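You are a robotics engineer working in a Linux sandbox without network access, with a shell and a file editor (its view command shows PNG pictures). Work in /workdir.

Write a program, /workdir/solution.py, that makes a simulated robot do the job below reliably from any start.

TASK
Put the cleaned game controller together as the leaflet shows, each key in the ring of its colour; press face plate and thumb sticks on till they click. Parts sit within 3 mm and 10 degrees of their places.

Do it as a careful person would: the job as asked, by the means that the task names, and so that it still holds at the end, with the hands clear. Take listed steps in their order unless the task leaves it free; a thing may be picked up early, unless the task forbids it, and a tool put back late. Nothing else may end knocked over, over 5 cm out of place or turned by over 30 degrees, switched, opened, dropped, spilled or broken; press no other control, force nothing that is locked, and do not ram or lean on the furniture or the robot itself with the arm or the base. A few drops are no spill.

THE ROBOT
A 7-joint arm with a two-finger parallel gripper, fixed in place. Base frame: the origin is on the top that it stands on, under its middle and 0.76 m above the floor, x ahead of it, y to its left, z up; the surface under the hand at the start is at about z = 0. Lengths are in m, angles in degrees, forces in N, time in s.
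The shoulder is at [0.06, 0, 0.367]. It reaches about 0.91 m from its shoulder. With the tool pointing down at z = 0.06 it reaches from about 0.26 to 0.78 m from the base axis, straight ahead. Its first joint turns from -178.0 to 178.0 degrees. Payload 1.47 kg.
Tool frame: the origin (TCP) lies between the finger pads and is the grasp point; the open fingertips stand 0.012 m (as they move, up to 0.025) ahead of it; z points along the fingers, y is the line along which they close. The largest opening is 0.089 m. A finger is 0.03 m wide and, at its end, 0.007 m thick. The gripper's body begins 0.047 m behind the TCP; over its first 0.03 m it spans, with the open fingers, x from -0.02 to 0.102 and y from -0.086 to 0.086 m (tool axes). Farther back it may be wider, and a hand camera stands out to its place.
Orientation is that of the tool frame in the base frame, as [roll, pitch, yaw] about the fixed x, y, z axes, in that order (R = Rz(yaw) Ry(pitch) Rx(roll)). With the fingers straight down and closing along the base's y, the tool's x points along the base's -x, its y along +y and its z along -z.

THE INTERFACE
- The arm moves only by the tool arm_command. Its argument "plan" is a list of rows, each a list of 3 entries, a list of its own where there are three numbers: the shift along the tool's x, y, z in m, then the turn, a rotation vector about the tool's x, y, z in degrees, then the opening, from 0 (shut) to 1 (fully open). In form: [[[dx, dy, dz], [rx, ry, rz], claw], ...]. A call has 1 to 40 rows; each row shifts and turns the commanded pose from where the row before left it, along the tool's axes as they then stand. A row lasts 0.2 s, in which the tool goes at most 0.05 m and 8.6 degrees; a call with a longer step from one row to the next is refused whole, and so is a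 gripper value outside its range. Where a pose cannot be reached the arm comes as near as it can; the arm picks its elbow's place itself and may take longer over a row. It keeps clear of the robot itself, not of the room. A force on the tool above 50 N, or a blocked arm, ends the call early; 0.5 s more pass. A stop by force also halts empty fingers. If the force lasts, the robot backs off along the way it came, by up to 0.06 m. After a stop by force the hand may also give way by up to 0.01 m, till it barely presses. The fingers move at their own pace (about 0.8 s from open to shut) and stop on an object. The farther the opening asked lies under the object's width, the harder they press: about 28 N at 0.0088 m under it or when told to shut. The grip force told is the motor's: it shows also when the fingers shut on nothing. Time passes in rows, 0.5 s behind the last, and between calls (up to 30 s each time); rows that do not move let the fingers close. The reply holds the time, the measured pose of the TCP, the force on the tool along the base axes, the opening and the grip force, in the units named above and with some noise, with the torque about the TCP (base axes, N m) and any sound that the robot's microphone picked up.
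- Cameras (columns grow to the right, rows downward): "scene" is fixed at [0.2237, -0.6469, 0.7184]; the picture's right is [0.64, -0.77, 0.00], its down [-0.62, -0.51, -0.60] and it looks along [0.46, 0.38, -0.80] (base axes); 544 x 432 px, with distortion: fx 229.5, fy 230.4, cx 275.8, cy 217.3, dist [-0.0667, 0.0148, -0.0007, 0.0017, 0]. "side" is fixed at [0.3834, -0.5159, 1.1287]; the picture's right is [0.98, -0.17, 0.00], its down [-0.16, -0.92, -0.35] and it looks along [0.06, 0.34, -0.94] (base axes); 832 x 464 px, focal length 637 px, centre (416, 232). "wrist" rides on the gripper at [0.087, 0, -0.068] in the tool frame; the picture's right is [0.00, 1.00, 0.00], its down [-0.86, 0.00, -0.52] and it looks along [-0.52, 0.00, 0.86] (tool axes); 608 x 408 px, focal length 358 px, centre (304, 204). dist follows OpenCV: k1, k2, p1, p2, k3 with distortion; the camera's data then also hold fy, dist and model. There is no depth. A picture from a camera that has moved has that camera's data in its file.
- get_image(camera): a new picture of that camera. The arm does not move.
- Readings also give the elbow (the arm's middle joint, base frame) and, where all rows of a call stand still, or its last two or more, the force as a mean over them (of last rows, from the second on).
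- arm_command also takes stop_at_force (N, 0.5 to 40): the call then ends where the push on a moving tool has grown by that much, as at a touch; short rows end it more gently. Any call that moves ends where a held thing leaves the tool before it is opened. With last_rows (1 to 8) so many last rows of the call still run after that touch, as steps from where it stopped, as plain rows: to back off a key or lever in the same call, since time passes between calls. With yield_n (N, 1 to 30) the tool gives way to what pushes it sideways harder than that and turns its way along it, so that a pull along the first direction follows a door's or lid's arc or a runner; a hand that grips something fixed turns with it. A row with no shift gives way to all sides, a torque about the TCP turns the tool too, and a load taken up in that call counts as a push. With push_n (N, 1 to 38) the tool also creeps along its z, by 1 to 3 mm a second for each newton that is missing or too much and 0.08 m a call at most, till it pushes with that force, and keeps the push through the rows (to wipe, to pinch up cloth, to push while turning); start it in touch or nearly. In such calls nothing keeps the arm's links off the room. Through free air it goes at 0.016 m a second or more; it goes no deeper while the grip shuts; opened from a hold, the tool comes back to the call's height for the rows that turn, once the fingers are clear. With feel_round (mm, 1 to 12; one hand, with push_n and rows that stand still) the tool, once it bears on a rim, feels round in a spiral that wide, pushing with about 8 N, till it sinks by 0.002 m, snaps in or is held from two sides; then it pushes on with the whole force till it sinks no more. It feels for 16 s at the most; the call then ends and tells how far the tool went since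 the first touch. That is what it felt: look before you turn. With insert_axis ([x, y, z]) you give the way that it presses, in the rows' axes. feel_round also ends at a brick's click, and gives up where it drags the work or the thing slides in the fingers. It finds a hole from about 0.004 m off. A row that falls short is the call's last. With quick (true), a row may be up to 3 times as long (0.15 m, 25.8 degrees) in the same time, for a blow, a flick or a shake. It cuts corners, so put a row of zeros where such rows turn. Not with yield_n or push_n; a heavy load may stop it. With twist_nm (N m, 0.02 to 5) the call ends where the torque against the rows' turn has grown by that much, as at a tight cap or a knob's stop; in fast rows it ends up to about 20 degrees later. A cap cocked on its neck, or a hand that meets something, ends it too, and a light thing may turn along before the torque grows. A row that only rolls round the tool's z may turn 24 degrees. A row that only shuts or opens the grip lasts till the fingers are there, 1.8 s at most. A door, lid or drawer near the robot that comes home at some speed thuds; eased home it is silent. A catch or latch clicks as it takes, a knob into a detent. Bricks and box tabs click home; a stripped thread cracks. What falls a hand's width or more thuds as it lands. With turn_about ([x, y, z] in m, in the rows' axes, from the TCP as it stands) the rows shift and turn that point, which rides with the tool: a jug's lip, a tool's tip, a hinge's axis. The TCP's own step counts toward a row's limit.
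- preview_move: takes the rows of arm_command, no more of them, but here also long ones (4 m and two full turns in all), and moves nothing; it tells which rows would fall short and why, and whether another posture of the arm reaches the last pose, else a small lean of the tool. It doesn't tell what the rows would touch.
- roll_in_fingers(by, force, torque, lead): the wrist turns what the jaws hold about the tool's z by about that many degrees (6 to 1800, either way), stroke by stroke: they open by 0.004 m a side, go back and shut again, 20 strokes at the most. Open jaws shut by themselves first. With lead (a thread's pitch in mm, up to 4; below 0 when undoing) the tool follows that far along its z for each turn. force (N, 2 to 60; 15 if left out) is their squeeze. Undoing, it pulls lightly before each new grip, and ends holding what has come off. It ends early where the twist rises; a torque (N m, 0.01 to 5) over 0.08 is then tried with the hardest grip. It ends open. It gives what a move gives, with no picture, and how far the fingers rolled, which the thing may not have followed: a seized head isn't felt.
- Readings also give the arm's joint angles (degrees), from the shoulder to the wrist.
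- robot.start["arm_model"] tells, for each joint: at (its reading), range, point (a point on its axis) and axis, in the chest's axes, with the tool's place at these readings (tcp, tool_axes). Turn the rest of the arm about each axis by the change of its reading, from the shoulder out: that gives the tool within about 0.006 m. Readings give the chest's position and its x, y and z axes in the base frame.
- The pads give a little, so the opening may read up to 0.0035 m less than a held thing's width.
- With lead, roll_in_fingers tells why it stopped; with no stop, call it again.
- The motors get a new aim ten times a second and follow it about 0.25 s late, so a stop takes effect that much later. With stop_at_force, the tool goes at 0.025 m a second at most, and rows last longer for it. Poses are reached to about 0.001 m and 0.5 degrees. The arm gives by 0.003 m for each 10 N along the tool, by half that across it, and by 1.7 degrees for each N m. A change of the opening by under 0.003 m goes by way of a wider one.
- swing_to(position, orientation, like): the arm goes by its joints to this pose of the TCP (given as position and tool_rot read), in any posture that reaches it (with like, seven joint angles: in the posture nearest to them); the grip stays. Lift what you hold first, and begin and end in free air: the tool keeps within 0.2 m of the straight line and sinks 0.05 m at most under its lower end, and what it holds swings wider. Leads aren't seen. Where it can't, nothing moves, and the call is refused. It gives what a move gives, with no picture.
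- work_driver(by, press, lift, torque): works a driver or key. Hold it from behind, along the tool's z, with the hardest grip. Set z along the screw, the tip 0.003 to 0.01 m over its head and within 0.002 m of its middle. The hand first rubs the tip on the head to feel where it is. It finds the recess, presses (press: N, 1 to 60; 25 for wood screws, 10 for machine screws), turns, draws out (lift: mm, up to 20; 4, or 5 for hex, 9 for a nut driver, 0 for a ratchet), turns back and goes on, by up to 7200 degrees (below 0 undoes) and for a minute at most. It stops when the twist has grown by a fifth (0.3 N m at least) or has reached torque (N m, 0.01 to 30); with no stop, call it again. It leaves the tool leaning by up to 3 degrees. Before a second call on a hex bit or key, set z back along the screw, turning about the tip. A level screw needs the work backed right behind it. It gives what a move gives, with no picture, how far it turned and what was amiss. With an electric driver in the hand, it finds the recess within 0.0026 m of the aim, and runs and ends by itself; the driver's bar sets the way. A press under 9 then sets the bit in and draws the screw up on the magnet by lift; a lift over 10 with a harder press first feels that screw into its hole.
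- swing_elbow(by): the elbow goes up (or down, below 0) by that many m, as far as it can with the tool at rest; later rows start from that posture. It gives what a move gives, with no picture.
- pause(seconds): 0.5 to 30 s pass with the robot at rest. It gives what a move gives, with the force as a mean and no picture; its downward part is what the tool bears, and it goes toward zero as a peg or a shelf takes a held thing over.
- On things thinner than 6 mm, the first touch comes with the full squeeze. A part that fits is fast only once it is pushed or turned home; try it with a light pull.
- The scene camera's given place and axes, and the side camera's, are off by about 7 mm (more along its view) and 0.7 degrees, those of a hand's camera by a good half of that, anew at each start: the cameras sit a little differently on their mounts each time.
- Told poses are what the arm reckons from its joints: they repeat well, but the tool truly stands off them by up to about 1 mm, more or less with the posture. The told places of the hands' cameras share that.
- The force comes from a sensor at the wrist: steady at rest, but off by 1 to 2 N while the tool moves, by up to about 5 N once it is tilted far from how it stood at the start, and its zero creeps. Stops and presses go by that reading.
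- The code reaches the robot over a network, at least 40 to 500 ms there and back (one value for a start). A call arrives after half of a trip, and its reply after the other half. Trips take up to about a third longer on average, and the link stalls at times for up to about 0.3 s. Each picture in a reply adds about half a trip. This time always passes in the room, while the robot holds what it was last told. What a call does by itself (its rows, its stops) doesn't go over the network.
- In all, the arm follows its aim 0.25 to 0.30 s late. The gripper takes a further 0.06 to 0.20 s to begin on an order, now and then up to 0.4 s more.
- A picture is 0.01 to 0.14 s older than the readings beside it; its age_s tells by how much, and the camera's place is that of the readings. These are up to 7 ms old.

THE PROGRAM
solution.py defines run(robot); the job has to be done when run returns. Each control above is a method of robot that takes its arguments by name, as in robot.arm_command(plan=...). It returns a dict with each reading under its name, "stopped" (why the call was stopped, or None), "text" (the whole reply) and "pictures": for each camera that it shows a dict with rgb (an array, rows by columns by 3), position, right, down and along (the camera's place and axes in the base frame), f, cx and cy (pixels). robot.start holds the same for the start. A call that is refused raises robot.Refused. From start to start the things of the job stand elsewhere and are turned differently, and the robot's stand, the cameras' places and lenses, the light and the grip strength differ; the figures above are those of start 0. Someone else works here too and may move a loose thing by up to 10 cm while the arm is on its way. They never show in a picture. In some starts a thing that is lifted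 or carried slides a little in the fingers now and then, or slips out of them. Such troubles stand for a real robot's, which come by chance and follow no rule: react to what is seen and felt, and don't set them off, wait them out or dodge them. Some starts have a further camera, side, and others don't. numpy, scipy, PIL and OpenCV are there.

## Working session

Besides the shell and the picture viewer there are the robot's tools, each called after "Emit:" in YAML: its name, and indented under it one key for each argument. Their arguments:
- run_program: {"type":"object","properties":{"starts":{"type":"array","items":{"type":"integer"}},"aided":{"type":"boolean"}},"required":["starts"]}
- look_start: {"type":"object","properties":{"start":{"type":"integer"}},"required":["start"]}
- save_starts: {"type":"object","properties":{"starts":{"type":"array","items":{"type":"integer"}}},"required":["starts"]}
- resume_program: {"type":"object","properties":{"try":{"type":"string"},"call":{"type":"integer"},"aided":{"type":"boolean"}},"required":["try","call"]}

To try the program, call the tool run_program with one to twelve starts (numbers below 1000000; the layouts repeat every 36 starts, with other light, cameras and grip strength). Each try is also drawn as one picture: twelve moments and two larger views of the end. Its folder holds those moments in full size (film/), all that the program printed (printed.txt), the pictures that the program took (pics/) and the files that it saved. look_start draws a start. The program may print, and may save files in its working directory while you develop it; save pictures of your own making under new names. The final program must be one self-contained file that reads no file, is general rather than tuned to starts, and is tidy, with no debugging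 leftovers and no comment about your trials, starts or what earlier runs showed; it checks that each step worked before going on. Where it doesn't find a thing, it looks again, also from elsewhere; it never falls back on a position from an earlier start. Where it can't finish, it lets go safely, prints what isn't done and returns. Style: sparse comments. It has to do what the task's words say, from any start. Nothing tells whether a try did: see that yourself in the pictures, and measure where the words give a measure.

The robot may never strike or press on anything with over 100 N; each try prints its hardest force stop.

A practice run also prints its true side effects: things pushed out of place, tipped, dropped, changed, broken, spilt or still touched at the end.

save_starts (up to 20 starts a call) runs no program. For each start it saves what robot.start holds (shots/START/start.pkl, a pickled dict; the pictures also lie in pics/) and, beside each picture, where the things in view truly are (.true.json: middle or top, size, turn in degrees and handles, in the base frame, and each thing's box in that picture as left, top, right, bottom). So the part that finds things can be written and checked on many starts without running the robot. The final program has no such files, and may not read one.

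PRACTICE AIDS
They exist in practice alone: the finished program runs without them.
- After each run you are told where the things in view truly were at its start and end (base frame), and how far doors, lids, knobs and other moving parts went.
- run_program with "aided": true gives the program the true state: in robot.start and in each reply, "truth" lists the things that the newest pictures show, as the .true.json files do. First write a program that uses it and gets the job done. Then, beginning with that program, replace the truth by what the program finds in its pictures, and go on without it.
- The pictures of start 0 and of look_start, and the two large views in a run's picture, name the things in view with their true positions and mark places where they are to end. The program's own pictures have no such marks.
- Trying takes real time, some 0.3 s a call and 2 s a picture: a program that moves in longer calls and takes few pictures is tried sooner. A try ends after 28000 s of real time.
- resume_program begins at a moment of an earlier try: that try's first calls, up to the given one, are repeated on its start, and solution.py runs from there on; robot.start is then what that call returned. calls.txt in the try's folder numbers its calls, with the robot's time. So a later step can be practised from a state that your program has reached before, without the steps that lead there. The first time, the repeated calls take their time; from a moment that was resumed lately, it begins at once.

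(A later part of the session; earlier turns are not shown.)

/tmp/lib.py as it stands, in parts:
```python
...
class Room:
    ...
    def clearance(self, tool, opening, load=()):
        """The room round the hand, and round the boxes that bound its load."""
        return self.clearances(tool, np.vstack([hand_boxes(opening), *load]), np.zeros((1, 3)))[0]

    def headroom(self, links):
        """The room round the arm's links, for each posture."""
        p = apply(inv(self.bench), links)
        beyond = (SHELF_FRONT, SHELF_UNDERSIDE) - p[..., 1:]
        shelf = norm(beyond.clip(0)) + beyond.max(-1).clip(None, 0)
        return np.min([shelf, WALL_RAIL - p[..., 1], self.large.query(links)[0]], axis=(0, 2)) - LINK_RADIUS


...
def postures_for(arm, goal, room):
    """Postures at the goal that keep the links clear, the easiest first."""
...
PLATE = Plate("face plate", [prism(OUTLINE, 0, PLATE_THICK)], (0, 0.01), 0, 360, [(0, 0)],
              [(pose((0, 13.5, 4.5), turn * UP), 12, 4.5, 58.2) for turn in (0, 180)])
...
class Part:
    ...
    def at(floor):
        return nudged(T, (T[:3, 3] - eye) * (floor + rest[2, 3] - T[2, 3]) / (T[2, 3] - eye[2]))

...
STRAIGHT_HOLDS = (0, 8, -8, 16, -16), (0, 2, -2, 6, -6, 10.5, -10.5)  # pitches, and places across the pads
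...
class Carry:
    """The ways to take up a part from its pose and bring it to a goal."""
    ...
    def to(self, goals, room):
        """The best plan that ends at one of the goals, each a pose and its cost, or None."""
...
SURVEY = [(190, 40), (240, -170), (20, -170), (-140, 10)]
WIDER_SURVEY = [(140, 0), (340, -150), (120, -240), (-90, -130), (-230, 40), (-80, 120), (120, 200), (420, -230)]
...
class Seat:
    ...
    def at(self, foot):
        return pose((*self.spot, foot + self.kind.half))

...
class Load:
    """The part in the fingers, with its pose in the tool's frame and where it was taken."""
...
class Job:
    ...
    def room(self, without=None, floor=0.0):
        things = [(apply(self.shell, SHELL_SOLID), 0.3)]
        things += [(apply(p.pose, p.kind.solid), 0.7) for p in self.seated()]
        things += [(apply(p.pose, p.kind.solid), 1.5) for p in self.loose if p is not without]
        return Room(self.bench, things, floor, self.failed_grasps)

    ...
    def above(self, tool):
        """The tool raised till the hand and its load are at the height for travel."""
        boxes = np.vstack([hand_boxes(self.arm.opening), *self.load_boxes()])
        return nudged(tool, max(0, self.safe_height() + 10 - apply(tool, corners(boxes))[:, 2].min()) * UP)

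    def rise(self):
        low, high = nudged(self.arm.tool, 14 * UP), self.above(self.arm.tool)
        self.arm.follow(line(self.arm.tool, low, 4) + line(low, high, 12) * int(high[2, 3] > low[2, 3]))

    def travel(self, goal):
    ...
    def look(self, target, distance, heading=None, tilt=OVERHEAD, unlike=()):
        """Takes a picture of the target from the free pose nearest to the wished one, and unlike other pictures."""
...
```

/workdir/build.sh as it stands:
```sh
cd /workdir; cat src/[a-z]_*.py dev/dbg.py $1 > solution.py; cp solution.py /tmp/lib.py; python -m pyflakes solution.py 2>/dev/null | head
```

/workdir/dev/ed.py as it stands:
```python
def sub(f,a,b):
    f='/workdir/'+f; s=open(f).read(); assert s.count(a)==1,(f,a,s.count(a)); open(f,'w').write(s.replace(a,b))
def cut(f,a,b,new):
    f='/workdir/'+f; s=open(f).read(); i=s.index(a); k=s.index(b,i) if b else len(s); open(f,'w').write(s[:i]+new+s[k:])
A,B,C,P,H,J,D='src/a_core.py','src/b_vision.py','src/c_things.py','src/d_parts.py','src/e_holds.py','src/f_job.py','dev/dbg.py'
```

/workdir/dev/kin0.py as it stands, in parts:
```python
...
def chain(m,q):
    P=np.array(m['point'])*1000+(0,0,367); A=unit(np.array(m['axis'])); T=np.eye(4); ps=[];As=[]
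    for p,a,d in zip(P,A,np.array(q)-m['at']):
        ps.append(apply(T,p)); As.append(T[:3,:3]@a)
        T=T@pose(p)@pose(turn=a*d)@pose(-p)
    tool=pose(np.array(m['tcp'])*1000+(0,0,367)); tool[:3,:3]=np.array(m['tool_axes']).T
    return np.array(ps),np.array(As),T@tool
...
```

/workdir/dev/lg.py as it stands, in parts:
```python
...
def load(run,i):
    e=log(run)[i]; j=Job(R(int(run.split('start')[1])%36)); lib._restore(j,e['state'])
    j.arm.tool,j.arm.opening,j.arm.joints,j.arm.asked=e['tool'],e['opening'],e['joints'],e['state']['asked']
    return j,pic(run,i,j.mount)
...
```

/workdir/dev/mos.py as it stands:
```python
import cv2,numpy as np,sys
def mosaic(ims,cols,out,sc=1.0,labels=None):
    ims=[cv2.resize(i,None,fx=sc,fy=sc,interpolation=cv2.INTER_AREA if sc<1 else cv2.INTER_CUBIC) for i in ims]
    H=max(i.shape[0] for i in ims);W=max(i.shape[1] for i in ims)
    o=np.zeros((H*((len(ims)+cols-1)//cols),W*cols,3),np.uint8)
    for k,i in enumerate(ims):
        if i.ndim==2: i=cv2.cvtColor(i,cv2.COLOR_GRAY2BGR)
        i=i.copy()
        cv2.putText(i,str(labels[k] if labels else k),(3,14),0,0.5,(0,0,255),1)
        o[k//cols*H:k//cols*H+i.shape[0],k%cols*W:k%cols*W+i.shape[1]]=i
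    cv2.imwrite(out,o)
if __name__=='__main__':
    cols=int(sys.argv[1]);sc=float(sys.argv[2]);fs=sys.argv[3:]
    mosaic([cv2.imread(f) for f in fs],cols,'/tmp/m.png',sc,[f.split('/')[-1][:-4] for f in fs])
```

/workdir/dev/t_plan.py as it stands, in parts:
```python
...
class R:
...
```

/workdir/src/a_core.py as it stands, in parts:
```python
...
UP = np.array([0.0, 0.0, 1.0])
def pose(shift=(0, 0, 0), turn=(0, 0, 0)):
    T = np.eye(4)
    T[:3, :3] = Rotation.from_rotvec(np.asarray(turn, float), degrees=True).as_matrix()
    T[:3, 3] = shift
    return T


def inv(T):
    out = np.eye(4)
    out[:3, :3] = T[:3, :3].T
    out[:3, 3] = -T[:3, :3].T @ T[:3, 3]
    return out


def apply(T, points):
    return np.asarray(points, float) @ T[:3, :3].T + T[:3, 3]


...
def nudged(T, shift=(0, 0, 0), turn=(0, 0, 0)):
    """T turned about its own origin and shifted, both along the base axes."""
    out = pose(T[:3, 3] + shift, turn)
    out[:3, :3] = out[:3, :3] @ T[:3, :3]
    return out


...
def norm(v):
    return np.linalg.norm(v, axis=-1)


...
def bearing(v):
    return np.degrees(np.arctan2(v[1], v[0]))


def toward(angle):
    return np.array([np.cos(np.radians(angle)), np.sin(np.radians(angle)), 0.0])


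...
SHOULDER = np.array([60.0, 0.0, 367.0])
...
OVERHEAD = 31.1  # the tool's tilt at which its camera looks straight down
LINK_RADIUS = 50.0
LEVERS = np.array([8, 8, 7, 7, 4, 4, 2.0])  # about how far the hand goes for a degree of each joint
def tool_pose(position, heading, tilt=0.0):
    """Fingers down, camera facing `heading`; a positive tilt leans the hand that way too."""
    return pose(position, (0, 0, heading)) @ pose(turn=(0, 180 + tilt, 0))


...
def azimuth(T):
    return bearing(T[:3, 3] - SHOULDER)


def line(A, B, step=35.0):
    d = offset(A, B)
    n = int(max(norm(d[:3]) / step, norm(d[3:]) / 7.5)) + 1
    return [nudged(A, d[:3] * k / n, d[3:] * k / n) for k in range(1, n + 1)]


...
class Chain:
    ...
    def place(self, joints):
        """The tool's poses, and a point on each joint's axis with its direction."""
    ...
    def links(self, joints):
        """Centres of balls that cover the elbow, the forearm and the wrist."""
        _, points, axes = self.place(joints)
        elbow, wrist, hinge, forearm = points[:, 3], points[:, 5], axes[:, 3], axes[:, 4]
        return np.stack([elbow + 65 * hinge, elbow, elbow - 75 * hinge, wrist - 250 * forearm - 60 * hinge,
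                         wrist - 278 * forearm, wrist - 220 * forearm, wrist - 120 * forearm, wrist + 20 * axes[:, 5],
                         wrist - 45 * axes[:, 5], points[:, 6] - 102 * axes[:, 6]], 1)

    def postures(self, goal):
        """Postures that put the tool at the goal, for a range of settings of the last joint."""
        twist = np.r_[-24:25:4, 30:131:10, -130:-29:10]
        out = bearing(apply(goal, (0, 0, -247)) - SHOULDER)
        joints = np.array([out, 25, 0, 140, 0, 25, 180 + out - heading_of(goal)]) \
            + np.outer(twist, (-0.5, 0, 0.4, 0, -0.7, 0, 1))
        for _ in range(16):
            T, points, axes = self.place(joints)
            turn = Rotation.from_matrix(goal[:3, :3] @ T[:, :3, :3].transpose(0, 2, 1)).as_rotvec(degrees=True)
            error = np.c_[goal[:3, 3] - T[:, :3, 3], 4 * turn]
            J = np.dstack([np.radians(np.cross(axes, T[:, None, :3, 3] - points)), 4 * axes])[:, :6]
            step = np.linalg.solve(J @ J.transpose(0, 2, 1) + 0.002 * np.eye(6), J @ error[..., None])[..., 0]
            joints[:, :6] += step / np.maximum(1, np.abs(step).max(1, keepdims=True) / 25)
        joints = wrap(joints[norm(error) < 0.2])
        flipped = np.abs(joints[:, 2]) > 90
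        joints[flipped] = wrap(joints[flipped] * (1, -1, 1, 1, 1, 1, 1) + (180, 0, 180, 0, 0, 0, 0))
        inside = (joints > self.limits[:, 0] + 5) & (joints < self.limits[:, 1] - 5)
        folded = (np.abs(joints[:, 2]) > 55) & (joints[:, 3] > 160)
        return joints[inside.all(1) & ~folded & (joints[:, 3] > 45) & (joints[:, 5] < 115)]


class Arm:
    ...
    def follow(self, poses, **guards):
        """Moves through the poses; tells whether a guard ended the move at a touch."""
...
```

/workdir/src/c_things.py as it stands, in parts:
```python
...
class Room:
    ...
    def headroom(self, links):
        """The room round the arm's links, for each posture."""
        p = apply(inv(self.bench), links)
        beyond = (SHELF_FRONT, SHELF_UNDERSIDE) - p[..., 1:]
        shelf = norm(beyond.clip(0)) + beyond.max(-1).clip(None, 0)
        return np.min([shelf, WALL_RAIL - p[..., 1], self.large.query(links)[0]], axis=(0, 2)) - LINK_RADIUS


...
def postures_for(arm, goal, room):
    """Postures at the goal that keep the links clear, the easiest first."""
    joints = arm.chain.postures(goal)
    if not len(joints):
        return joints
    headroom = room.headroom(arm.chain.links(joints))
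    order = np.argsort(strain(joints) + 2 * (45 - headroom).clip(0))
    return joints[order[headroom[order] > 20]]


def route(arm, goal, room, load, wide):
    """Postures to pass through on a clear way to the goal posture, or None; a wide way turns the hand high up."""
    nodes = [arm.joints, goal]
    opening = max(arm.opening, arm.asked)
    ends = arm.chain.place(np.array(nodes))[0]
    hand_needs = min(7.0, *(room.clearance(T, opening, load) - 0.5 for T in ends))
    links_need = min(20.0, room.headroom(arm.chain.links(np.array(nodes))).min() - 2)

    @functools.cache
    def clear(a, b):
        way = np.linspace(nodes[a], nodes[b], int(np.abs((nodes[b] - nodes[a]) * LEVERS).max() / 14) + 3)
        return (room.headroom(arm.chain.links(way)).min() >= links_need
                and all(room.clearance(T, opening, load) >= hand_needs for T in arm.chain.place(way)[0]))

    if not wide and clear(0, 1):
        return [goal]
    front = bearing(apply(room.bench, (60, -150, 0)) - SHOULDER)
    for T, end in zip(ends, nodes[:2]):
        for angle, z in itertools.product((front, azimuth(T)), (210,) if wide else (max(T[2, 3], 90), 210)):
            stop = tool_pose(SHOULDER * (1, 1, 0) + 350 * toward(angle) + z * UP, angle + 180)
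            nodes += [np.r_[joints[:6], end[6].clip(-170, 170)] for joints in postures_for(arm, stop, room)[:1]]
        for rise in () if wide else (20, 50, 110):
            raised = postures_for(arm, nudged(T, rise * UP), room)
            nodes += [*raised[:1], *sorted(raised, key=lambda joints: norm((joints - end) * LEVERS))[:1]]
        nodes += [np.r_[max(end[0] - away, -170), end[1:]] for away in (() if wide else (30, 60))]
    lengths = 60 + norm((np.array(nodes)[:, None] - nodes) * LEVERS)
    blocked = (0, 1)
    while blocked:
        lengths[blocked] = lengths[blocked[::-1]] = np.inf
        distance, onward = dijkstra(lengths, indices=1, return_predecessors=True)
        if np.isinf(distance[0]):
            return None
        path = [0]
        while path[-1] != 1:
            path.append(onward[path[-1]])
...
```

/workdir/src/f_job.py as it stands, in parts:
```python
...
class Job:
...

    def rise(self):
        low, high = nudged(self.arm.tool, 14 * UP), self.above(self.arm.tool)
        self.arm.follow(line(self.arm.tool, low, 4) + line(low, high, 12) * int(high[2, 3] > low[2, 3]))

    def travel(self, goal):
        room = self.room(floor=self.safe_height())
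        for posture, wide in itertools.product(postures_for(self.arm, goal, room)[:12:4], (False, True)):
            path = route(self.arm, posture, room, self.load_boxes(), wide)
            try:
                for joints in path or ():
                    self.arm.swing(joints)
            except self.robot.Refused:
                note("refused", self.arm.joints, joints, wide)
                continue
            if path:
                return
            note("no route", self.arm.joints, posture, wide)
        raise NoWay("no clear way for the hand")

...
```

View /tmp/m.png

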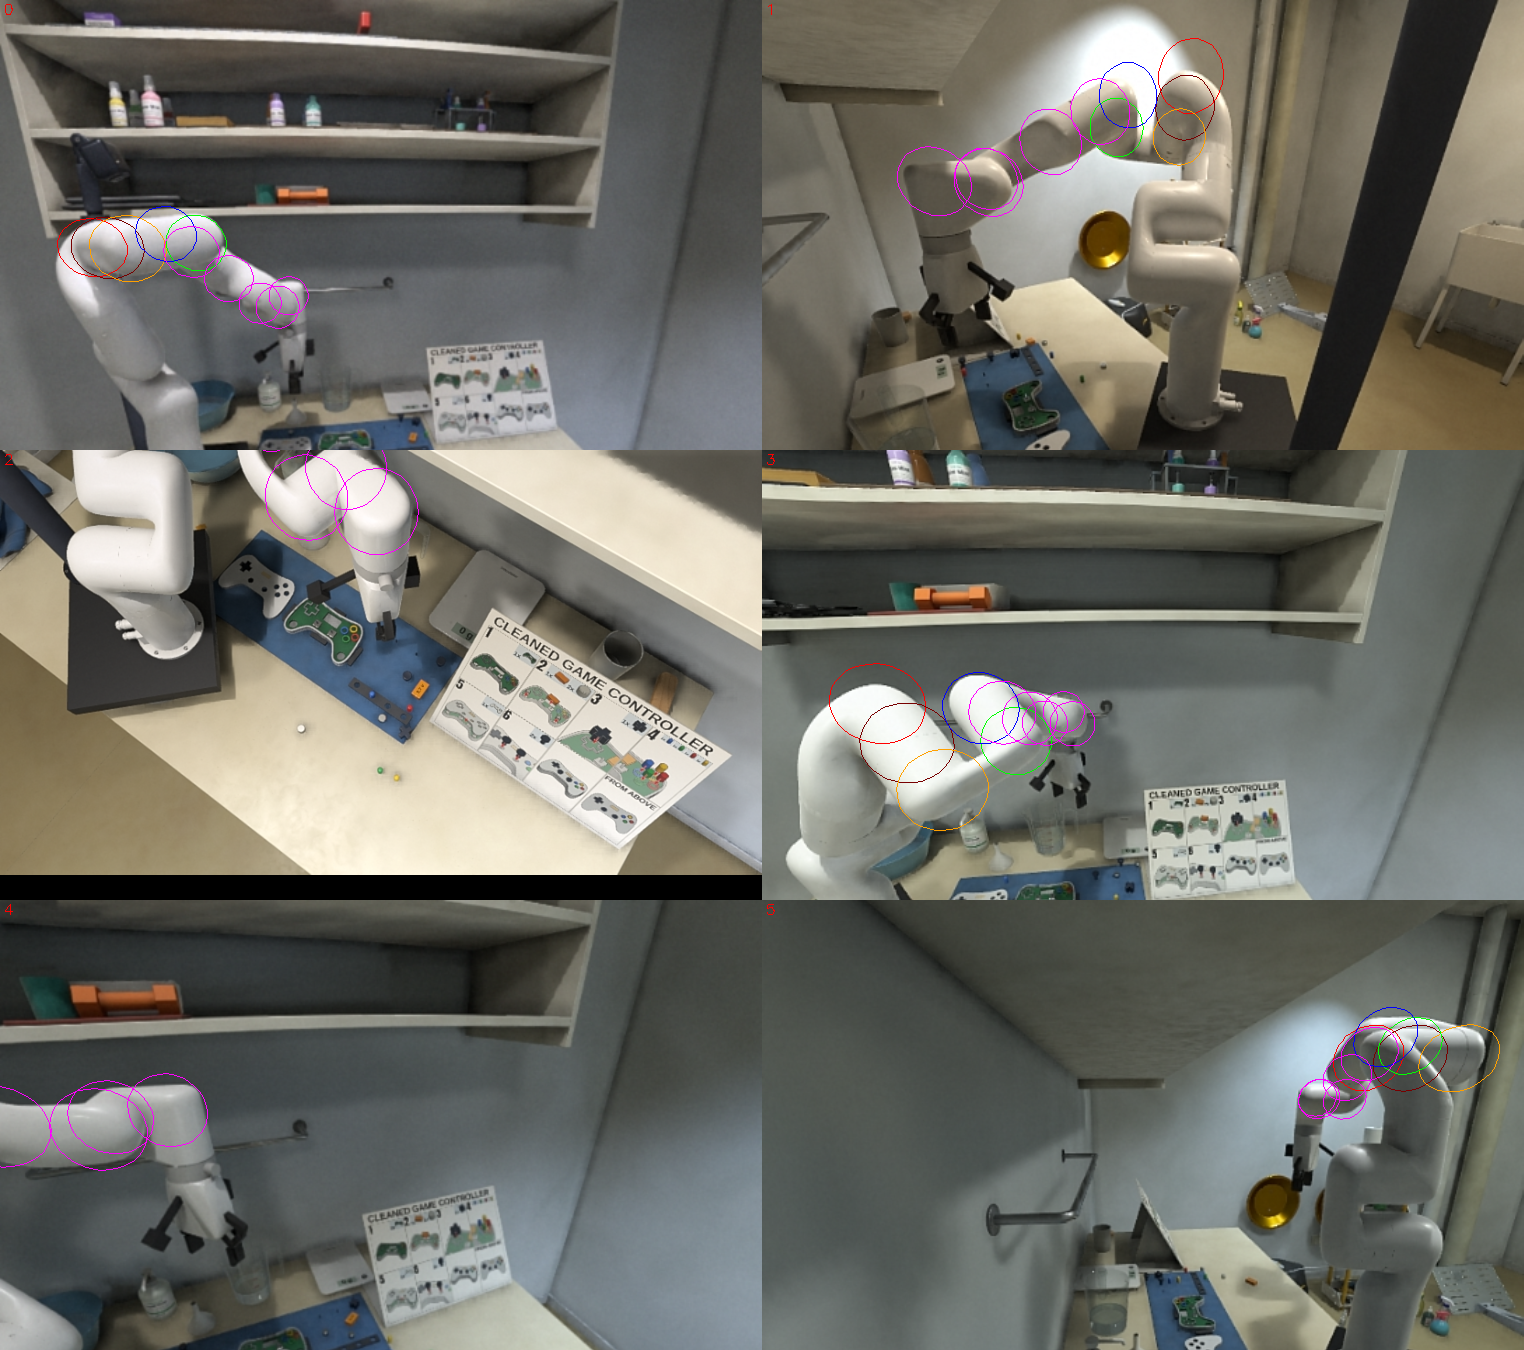

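```bash
cd /workdir/dev; python - <<'EOF'
from ed import *
cut(A,'        return np.stack([elbow + 65 * hinge,','    def postures(','''        return np.stack([elbow + 30 * hinge, elbow - 25 * hinge, elbow - 80 * hinge, wrist - 250 * forearm - 60 * hinge,
                         wrist - 280 * forearm, wrist - 220 * forearm, wrist - 120 * forearm, wrist + 20 * axes[:, 5],
                         wrist - 45 * axes[:, 5], points[:, 6] - 105 * axes[:, 6]], 1)

''')
cut(J,'    def rise(self):','    def travel(','''    def rise(self):
        tool, high = self.arm.tool, self.above(self.arm.tool)
        if high[2, 3] > tool[2, 3]:
            low = nudged(tool, min(14, high[2, 3] - tool[2, 3]) * UP)
            self.arm.follow(line(tool, low, 4) + line(low, high, 12))

''')
EOF
cd ..; sh build.sh; cd dev; cat > t_reach.py <<'EOF'
from lg import *
M=pickle.load(open('matposes.pkl','rb')); lib.note=lambda *a: None
import itertools
for s in map(int,sys.argv[1:]):
    r=R(s); j=Job(r); j.picture=lambda:None; j.bench=j.shell=M[s]@pose((0,-6,0)); j.seats=lib.SEATS; t=time.time(); out=[]; least=[99]
    sw=j.arm.swing
    def swing(q):
        h=j.room().headroom(j.arm.chain.links(np.linspace(j.arm.joints,q,15))); least.append(h[1:].min()); sw(q)
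    j.arm.swing=swing; j.arm.grip=lambda o:None
    todo=[((0,0,0),280,None,20)]+[((0,0,18),d,azimuth(M[s])+h,tl) for h,d,tl in [(70, 230, OVERHEAD), (80, 160, 0), (150, 160, 0), (220, 160, 0), (290, 160, 0), (290, 190, 25)]]
    todo+=[((0,0,18),240,None,OVERHEAD),((-182,0,0),240,None,25)]+[((*xy,0),300,None,OVERHEAD) for xy in SURVEY+WIDER_SURVEY]+[((*xy,0),150,None,25) for xy in ((260,80),(350,-100),(0,-250),(116,192))]
    for p,d,h,tl in todo:
        try: j.look(apply(j.bench,p),d,h,tl)
        except Trouble as e: out.append(f'look{p}:{str(e)[:9]}')
    costs=[]
    for seat in j.seats:
        src=j.bench@pose((-182,0,0) if seat.kind is PLATE else (190,0,0))@seat.kind.rests[0]
        plan=Carry(j.arm,seat.kind,src,STRAIGHT_HOLDS,j.room()).to([(j.shell@seat.at(seat.release),0)],j.room())
        if not plan: out.append('noplan '+seat.kind.name); continue
        costs.append(round(plan.cost))
        try:
            j.arm.opening=j.arm.asked=plan.width+10; j.travel(j.above(plan.source@plan.tool)); j.load=Load(seat.kind,plan.width,inv(plan.tool),src); j.travel(j.above(plan.goal@plan.tool))
        except Trouble as e: out.append(seat.kind.name+':'+str(e)[:9])
        j.load=None; j.filled.append(seat)
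    print(s,costs,'min',round(least[1]),np.round(np.sort(least[2:])[:3]).tolist(),out,round(time.time()-t),flush=True)
EOF
(python t_reach.py $(seq 0 17) > /tmp/r1.txt 2>&1 & python t_reach.py $(seq 18 35) > /tmp/r2.txt 2>&1; wait); cat /tmp/r1.txt /tmp/r2.txt
```

```text
0 [11, 32, 26, 6, 8, 8, 13, 13, 11, 9, 8] min 34 [23.0, 26.0, 34.0] ['look(0, 0, 18):no clear '] 25
1 [10, 26, 26, 4, 8, 8, 13, 13, 5, 9, 8] min 56 [42.0, 43.0, 46.0] [] 18
2 [10, 26, 26, 4, 8, 8, 13, 13, 5, 9, 8] min 55 [42.0, 43.0, 46.0] [] 18
3 [10, 26, 26, 4, 8, 8, 13, 13, 5, 9, 8] min 56 [30.0, 42.0, 50.0] [] 19
4 [10, 26, 26, 4, 8, 8, 13, 13, 5, 9, 8] min 43 [42.0, 44.0, 46.0] [] 18
5 [10, 26, 26, 4, 8, 8, 13, 13, 5, 9, 8] min 29 [42.0, 44.0, 46.0] [] 18
6 [10, 26, 26, 4, 8, 8, 13, 13, 5, 9, 8] min 49 [29.0, 42.0, 50.0] [] 20
7 [10, 26, 26, 5, 8, 8, 13, 13, 8, 9, 8] min 37 [32.0, 39.0, 39.0] [] 20
8 [10, 26, 26, 4, 8, 8, 13, 13, 5, 9, 8] min 42 [28.0, 45.0, 49.0] [] 18
9 [10, 26, 26, 4, 8, 8, 13, 13, 5, 9, 8] min 86 [49.0, 49.0, 49.0] [] 19
10 [10, 26, 26, 4, 8, 8, 13, 13, 5, 9, 8] min 17 [40.0, 42.0, 44.0] [] 19
11 [10, 27, 26, 4, 8, 8, 13, 13, 6, 9, 8] min 31 [29.0, 34.0, 37.0] [] 19
12 [12, 32, 26, 6, 8, 8, 13, 13, 11, 9, 8] min 41 [24.0, 24.0, 26.0] [] 21
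13 [11, 27, 26, 5, 8, 8, 13, 13, 9, 9, 8] min 50 [20.0, 24.0, 28.0] [] 18
14 [10, 26, 26, 4, 8, 8, 13, 13, 5, 9, 8] min 49 [29.0, 43.0, 50.0] [] 20
15 [10, 26, 26, 4, 8, 8, 13, 13, 5, 9, 8] min 74 [48.0, 49.0, 49.0] [] 18
16 [11, 27, 26, 5, 8, 8, 13, 13, 9, 9, 8] min 28 [22.0, 24.0, 28.0] [] 22
17 [12, 32, 26, 6, 8, 8, 13, 13, 11, 9, 8] min 41 [24.0, 24.0, 26.0] [] 21
18 [12, 28, 26, 7, 8, 9, 14, 13, 10, 9, 10] min 5 [21.0, 26.0, 31.0] [] 22
19 [11, 27, 26, 5, 8, 8, 13, 13, 9, 9, 8] min 42 [20.0, 24.0, 28.0] [] 20
20 [10, 26, 26, 4, 8, 8, 13, 13, 5, 9, 8] min 67 [36.0, 45.0, 49.0] [] 18
21 [10, 26, 26, 4, 8, 8, 13, 13, 5, 9, 8] min 21 [21.0, 29.0, 32.0] ['look(0, 0, 0):no clear ', 'look(0, 0, 18):no clear ', 'look(0, 0, 18):no clear ', 'look(0, 0, 18):no clear ', 'look(0, 0, 18):no clear ', 'look(0, 0, 18):no clear ', 'look(0, 0, 18):no clear ', 'look(0, 0, 18):no clear '] 23
22 [11, 27, 26, 5, 8, 8, 13, 13, 9, 9, 8] min 67 [20.0, 24.0, 28.0] [] 19
23 [10, 26, 26, 4, 8, 8, 13, 13, 8, 9, 8] min 38 [32.0, 36.0, 40.0] [] 19
24 [10, 26, 26, 4, 8, 8, 13, 13, 8, 9, 8] min 46 [36.0, 40.0, 42.0] [] 20
25 [10, 26, 26, 4, 8, 8, 13, 13, 5, 9, 8] min 56 [42.0, 43.0, 46.0] [] 18
26 [10, 26, 26, 4, 8, 8, 13, 13, 5, 9, 8] min 56 [42.0, 43.0, 46.0] [] 18
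27 [10, 27, 26, 4, 8, 8, 13, 13, 6, 9, 8] min 68 [29.0, 29.0, 37.0] [] 19
28 [10, 27, 26, 4, 8, 8, 13, 13, 6, 9, 8] min 69 [29.0, 29.0, 37.0] [] 19
29 [12, 28, 26, 7, 9, 9, 14, 14, 11, 11, 11] min 21 [21.0, 21.0, 21.0] [] 25
30 [10, 26, 26, 4, 8, 8, 13, 13, 5, 9, 8] min 49 [36.0, 45.0, 49.0] [] 17
31 [10, 26, 26, 4, 8, 8, 13, 13, 5, 9, 8] min 42 [28.0, 45.0, 49.0] [] 18
32 [10, 26, 26, 4, 8, 8, 13, 13, 5, 9, 8] min 26 [42.0, 44.0, 46.0] [] 18
33 [11, 27, 26, 5, 8, 8, 13, 13, 9, 9, 8] min 50 [20.0, 24.0, 28.0] [] 19
34 [10, 26, 26, 4, 8, 8, 13, 13, 5, 9, 8] min 55 [42.0, 43.0, 46.0] [] 18
35 [12, 28, 27, 7, 9, 9, 14, 14, 11, 11, 11] min 55 [21.0, 21.0, 21.0] [] 26
```

```bash
cd /workdir/dev; python - <<'EOF'
from ed import *
sub(C,'''        """The room round the arm's links, for each posture."""''','''        """The room round each of the links' balls."""''')
sub(C,"self.large.query(links)[0]], axis=(0, 2)) - LINK_RADIUS","self.large.query(links)[0]], axis=0) - LINK_RADIUS")
sub(C,"    headroom = room.headroom(arm.chain.links(joints))\n","    headroom = room.headroom(arm.chain.links(joints)).min(1)\n")
cut(C,'def route(','    @functools.cache\n    def clear','''def ducked(arm, joints, room):
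    """Postures on a way that takes the links ever farther from the shelf and the wall."""
    steps = np.array([(*step, 0, 0, 0) for step in itertools.product((-3, 0, 3), repeat=4)])
    for _ in range(6):
        options = (joints + steps).clip(*(arm.chain.limits + (5, -5)).T)
        joints = options[np.exp(-room.headroom(arm.chain.links(options)) / 10).sum(1).argmin()]
        yield joints


def route(arm, goal, room, load, wide):
    """Postures to pass through on a clear way to the goal posture, or None; a wide way turns the hand high up."""
    nodes = [arm.joints, goal]
    opening = max(arm.opening, arm.asked)
    ends = arm.chain.place(np.array(nodes))[0]
    hand_needs = min(7.0, *(room.clearance(T, opening, load) - 0.5 for T in ends))
    at_first = room.headroom(arm.chain.links(arm.joints[None]))[0]

''')
sub(C,'''        return (room.headroom(arm.chain.links(way)).min() >= links_need
''','''        links_need = np.minimum(18, at_first - 0.5) if a == 0 else 18
        return ((room.headroom(arm.chain.links(way)) >= links_need).all()
''')
sub(C,'''        nodes += [np.r_[max(end[0] - away, -170), end[1:]] for away in (() if wide else (30, 60))]
''','''        nodes += [np.r_[max(end[0] - away, -170), end[1:]] for away in (() if wide else (30, 60))]
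        nodes += list(ducked(arm, end, room))[1::2]
''')
EOF
cd ..; sh build.sh; cd dev; sed -i 's/h=j.room().headroom(j.arm.chain.links(np.linspace(j.arm.joints,q,15)));/h=j.room().headroom(j.arm.chain.links(np.linspace(j.arm.joints,q,15))).min(1);/' t_reach.py; (python t_reach.py 0 10 18 > /tmp/r1.txt 2>&1 & python t_reach.py 21 29 35 > /tmp/r2.txt 2>&1; wait); cat /tmp/r1.txt /tmp/r2.txt
```

```text
0 [11, 32, 26, 6, 8, 8, 13, 13, 11, 9, 8] min 34 [22.0, 26.0, 34.0] ['look(0, 0, 18):no clear '] 29
10 [10, 26, 26, 4, 8, 8, 13, 13, 5, 9, 8] min 17 [40.0, 42.0, 44.0] [] 17
18 [12, 28, 26, 7, 8, 9, 14, 13, 10, 9, 10] min 5 [22.0, 26.0, 31.0] [] 19
21 [10, 26, 26, 4, 8, 8, 13, 13, 5, 9, 8] min 18 [28.0, 42.0, 45.0] [] 21
29 [12, 28, 26, 7, 9, 9, 14, 14, 11, 11, 11] min 21 [20.0, 21.0, 21.0] [] 27
35 [12, 28, 27, 7, 9, 9, 14, 14, 11, 11, 11] min 55 [21.0, 21.0, 21.0] [] 22
```

```bash
cd /workdir/dev; cat > t1.py <<'EOF'
from lg import *
M=pickle.load(open('matposes.pkl','rb'))
for s in (18,0):
    r=R(s); j=Job(r); j.picture=lambda:None; j.bench=j.shell=M[s]@pose((0,-6,0)); sw=j.arm.swing; j.arm.grip=lambda o:None
    def swing(q):
        h=j.room().headroom(j.arm.chain.links(np.linspace(j.arm.joints,q,15))); print('  swing',j.arm.joints.round(),q.round(),h[0].round(),h.min(0).round()); sw(q)
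    j.arm.swing=swing
    todo=[((0,0,0),280,None,20)]+[((0,0,18),d,azimuth(M[s])+h,tl) for h,d,tl in [(70, 230, OVERHEAD), (80, 160, 0), (150, 160, 0), (220, 160, 0), (290, 160, 0), (290, 190, 25)]]+[((0,0,18),240,None,OVERHEAD)]
    for p,d,h,tl in todo[:1 if s else 9]:
        try: j.look(apply(j.bench,p),d,h,tl)
        except Trouble as e: print(p,d,h,e)
EOF
python t1.py
```

```text
  swing [-48.  -1.  -7. 118.  -0.  63. 125.] [-37. -10.  -8. 153. -26.  49. 135.] [ 61. 104. 148.  61.  26.   3.  22.  77.  77.  69.] [ 61. 104. 148.  61.  26.   3.  22.  77.  77.  69.]
no route [-104.5  -53.9   72.6  129.9   51.9   78.9  123.6] [ -0.5  -5.7   2.  147.1  -7.2  57.8 166.2] False
no route [-104.5  -53.9   72.6  129.9   51.9   78.9  123.6] [ -0.5  -5.7   2.  147.1  -7.2  57.8 166.2] True
no route [-104.5  -53.9   72.6  129.9   51.9   78.9  123.6] [  91.8  -70.1  -81.   140.9  -59.9   97.1 -147.8] False
no route [-104.5  -53.9   72.6  129.9   51.9   78.9  123.6] [  91.8  -70.1  -81.   140.9  -59.9   97.1 -147.8] True
  swing [-104.  -54.   73.  130.   52.   79.  124.] [-92. -99.  78. 140.  66. 111. 102.] [121.  78.  36.  22.  63.  74.  94. 117. 117. 109.] [121.  78.  36.  22.  63.  74.  94. 117. 117. 109.]
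no route [-92.3 -99.3  77.6 139.6  66.4 110.5 102.2] [107.1  50.9 -83.1 145.8  32.5  56.8 104. ] False
no route [-92.3 -99.3  77.6 139.6  66.4 110.5 102.2] [107.1  50.9 -83.1 145.8  32.5  56.8 104. ] True
no route [-92.3 -99.3  77.6 139.6  66.4 110.5 102.2] [103.7  31.3 -81.4 147.4   9.9  49.8 122. ] False
no route [-92.3 -99.3  77.6 139.6  66.4 110.5 102.2] [103.7  31.3 -81.4 147.4   9.9  49.8 122. ] True
no route [-92.3 -99.3  77.6 139.6  66.4 110.5 102.2] [105.4  39.4 -82.2 146.9  20.   51.9 114. ] False
no route [-92.3 -99.3  77.6 139.6  66.4 110.5 102.2] [105.4  39.4 -82.2 146.9  20.   51.9 114. ] True
(0, 0, 18) 230 67.76054773342514 no clear way for the hand
  swing [-92. -99.  78. 140.  66. 111. 102.] [-95. -81.  75. 149.  66. 111. 102.] [154. 153. 148. 112. 107. 113. 124. 118. 178. 152.] [154. 153. 141. 112. 107. 113. 124. 118. 131. 152.]
  swing [-95. -81.  75. 149.  66. 111. 102.] [-62.   2.   0. 166.  -0.  12. 100.] [164. 157. 141. 144. 124. 145. 144. 188. 131. 204.] [ 42.  50.  24.  31.  22.  52.  71.  91.  95. 151.]
  swing [-62.   2.   0. 166.  -0.  12. 100.] [ -2.   2.   0. 166.  -0.  12. 100.] [118. 169. 190. 142. 160. 114.  71.  91.  95. 166.] [ 67. 105. 144. 110.  62. 108.  71.  91.  95. 166.]
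  swing [ -2.   2.   0. 166.  -0.  12. 100.] [ -3.   1.   0. 167.  -0.  12.  30.] [ 67. 105. 144. 110.  62. 108.  71.  91.  95. 166.] [ 67. 105. 144. 110.  62. 108.  67.  87.  91. 162.]
  swing [ -3.   1.   0. 167.  -0.  12.  30.] [ -4.   1.  -0. 167.   0.  12. -41.] [ 68. 107. 147. 112.  63. 109.  67.  87.  91. 162.] [ 68. 107. 147. 112.  63. 109.  67.  87.  91. 162.]
  swing [ -4.   1.  -0. 167.   0.  12. -41.] [  -4.    2.   -0.  166.    0.   12. -112.] [ 69. 108. 148. 114.  64. 110.  67.  87.  91. 162.] [ 67. 106. 147. 113.  63. 109.  67.  87.  91. 162.]
  swing [  -4.    2.   -0.  166.    0.   12. -112.] [ -29.    7.   10.  151.   28.   42. -152.] [ 67. 106. 147. 113.  63. 109.  72.  92.  96. 167.] [ 66. 106. 147. 113.  63. 106.  72.  92.  96. 167.]
  swing [ -29.    7.   10.  151.   28.   42. -152.] [ -50.    3.   25.  145.   26.   56. -151.] [ 73. 121. 169. 131.  75. 108. 133. 179. 153. 204.] [ 73. 121. 169. 131.  75. 102. 133. 179. 153. 204.]
```

```bash
cd /workdir/dev; python - <<'EOF'
from ed import *
cut(C,'def route(',None,'''def route(arm, goal, room, load, wide):
    """Postures to pass through on a clear way to the goal posture, or None; a wide way turns the hand high up."""
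    nodes = [arm.joints, goal]
    opening = max(arm.opening, arm.asked)
    ends, at_ends = arm.chain.place(np.array(nodes))[0], room.headroom(arm.chain.links(np.array(nodes)))
    hand_needs = min(7.0, *(room.clearance(T, opening, load) - 0.5 for T in ends))

    @functools.cache
    def toll(a, b):
        """What a leg costs beyond its length: more the nearer the links come to anything, endless if it is blocked."""
        way = np.linspace(nodes[a], nodes[b], int(np.abs((nodes[b] - nodes[a]) * LEVERS).max() / 14) + 3)
        headroom = room.headroom(arm.chain.links(way)).min(0)
        headroom[headroom > at_ends[a:min(b + 1, 2)].min(0, initial=np.inf) - 1] = np.inf
        if headroom.min() < 18 or any(room.clearance(T, opening, load) < hand_needs for T in arm.chain.place(way)[0]):
            return np.inf
        return 40 * max(0, 35 - headroom.min())

    if not wide and not toll(0, 1):
        return [goal]
    front = bearing(apply(room.bench, (60, -150, 0)) - SHOULDER)
    for T, end in zip(ends, nodes[:2]):
        stops = [tool_pose(SHOULDER * (1, 1, 0) + 350 * toward(angle) + z * UP, angle + 180)
                 for angle in (front - 35, front, azimuth(T)) for z in ((210,) if wide else (max(T[2, 3], 90), 210))]
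        nodes += [np.r_[joints[:6], end[6].clip(-170, 170)] for stop in stops for joints in postures_for(arm, stop, room)[:1]]
        for rise in () if wide else (20, 50, 110):
            raised = postures_for(arm, nudged(T, rise * UP), room)
            nodes += [*raised[:1], *sorted(raised, key=lambda joints: norm((joints - end) * LEVERS))[:1]]
        nodes += [np.r_[max(joints[0] - away, -170), joints[1:]]
                  for joints in (end, *list(ducked(arm, end, room))[1::3]) for away in (0, 30, 60) if away or joints is not end]
    lengths = 60 + norm((np.array(nodes)[:, None] - nodes) * LEVERS)
    costs, checked = lengths.copy(), set()
    while True:
        distance, onward = dijkstra(costs, indices=1, return_predecessors=True)
        if np.isinf(distance[0]):
            return None
        path = [0]
        while path[-1] != 1:
            path.append(onward[path[-1]])
        leg = next((leg for leg in map(tuple, np.sort([path[:-1], path[1:]], 0).T) if leg not in checked), None)
        if leg is None:
            return [nodes[k] for k in path[1:]]
        checked.add(leg)
        costs[leg] = costs[leg[::-1]] = lengths[leg] + toll(*leg)
''')
sub(C,'''    @functools.cache
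    def toll''','''    def toll''')
EOF
cd ..; sh build.sh; cd dev; python t1.py;  (python t_reach.py 0 10 18 > /tmp/r1.txt 2>&1 & python t_reach.py 21 29 35 > /tmp/r2.txt 2>&1; wait); cat /tmp/r1.txt /tmp/r2.txt
```

```text
  swing [-48.  -1.  -7. 118.  -0.  63. 125.] [-37. -10.  -8. 153. -26.  49. 135.] [ 61. 104. 148.  61.  26.   3.  22.  77.  77.  69.] [ 61. 104. 148.  61.  26.   3.  22.  77.  77.  69.]
  swing [-104.  -54.   73.  130.   52.   79.  124.] [-164.  -54.   73.  130.   52.   79.  124.] [121.  78.  36.  22.  63.  74.  94. 117. 117. 109.] [121.  78.  36.  22.  63.  74.  94. 117. 117. 109.]
  swing [-164.  -54.   73.  130.   52.   79.  124.] [-72.  -8.   0. 152.   0.  36. 166.] [121.  79.  40.  69.  72. 111. 192. 267. 223. 306.] [ 27.  27.  19.  51.  19.  68. 123. 156. 159. 231.]
  swing [-72.  -8.   0. 152.   0.  36. 166.] [ -1.  -6.   2. 147.  -7.  58. 166.] [104. 146. 138. 177. 175. 155. 123. 156. 159. 231.] [ 89. 126. 138.  76.  41.  51. 112. 156. 159. 152.]
  swing [ -1.  -6.   2. 147.  -7.  58. 166.] [ 47.  51. -83. 146.  33.  57. 104.] [ 89. 126. 163.  76.  41.  51. 112. 178. 187. 152.] [ 34.  43.  32.  76.  35.  51. 112. 178. 174. 152.]
  swing [ 47.  51. -83. 146.  33.  57. 104.] [107.  51. -83. 146.  33.  57. 104.] [126.  84.  42.  89. 118. 152. 157. 204. 174. 253.] [ 60.  61.  42.  89. 118. 152. 150. 111. 155.  77.]
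  swing [107.  51. -83. 146.  33.  57. 104.] [ 47.  51. -83. 146.  33.  57. 104.] [ 60.  61.  48.  89. 118. 152. 150. 111. 155.  77.] [ 60.  61.  42.  89. 118. 152. 150. 111. 155.  77.]
  swing [ 47.  51. -83. 146.  33.  57. 104.] [-17. -13. -15. 151.  -0.  12. 100.] [126.  84.  42.  89. 118. 152. 157. 204. 174. 253.] [ 42.  44.  31.  87.  72. 121. 129. 157. 161. 171.]
  swing [-17. -13. -15. 151.  -0.  12. 100.] [ -2.   2.   0. 166.  -0.  12. 100.] [117. 149. 181. 180. 123. 126. 129. 157. 161. 171.] [ 67. 105. 144. 110.  62. 101.  71.  91.  95. 166.]
  swing [ -2.   2.   0. 166.  -0.  12. 100.] [ -3.   1.   0. 167.  -0.  12.  30.] [ 67. 105. 144. 110.  62. 108.  71.  91.  95. 166.] [ 67. 105. 144. 110.  62. 108.  67.  87.  91. 162.]
  swing [ -3.   1.   0. 167.  -0.  12.  30.] [ -4.   1.  -0. 167.   0.  12. -41.] [ 68. 107. 147. 112.  63. 109.  67.  87.  91. 162.] [ 68. 107. 147. 112.  63. 109.  67.  87.  91. 162.]
  swing [ -4.   1.  -0. 167.   0.  12. -41.] [  -4.    2.   -0.  166.    0.   12. -112.] [ 69. 108. 148. 114.  64. 110.  67.  87.  91. 162.] [ 67. 106. 147. 113.  63. 109.  67.  87.  91. 162.]
  swing [  -4.    2.   -0.  166.    0.   12. -112.] [ -29.    7.   10.  151.   28.   42. -152.] [ 67. 106. 147. 113.  63. 109.  72.  92.  96. 167.] [ 66. 106. 147. 113.  63. 106.  72.  92.  96. 167.]
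  swing [ -29.    7.   10.  151.   28.   42. -152.] [ -50.    3.   25.  145.   26.   56. -151.] [ 73. 121. 169. 131.  75. 108. 133. 179. 153. 204.] [ 73. 121. 169. 131.  75. 102. 133. 179. 153. 204.]
0 [11, 32, 26, 6, 8, 8, 13, 13, 11, 9, 8] min 22 [19.0, 31.0, 32.0] [] 21
10 [10, 26, 26, 4, 8, 8, 13, 13, 5, 9, 8] min 17 [40.0, 42.0, 44.0] [] 16
18 [12, 28, 26, 7, 8, 9, 14, 13, 10, 9, 10] min 5 [32.0, 35.0, 36.0] [] 21
21 [10, 26, 26, 4, 8, 8, 13, 13, 5, 9, 8] min 18 [35.0, 42.0, 45.0] [] 16
29 [12, 28, 26, 7, 9, 9, 14, 14, 11, 11, 11] min 38 [21.0, 21.0, 24.0] [] 24
35 [12, 28, 27, 7, 9, 9, 14, 14, 11, 11, 11] min 55 [22.0, 24.0, 24.0] [] 25
```

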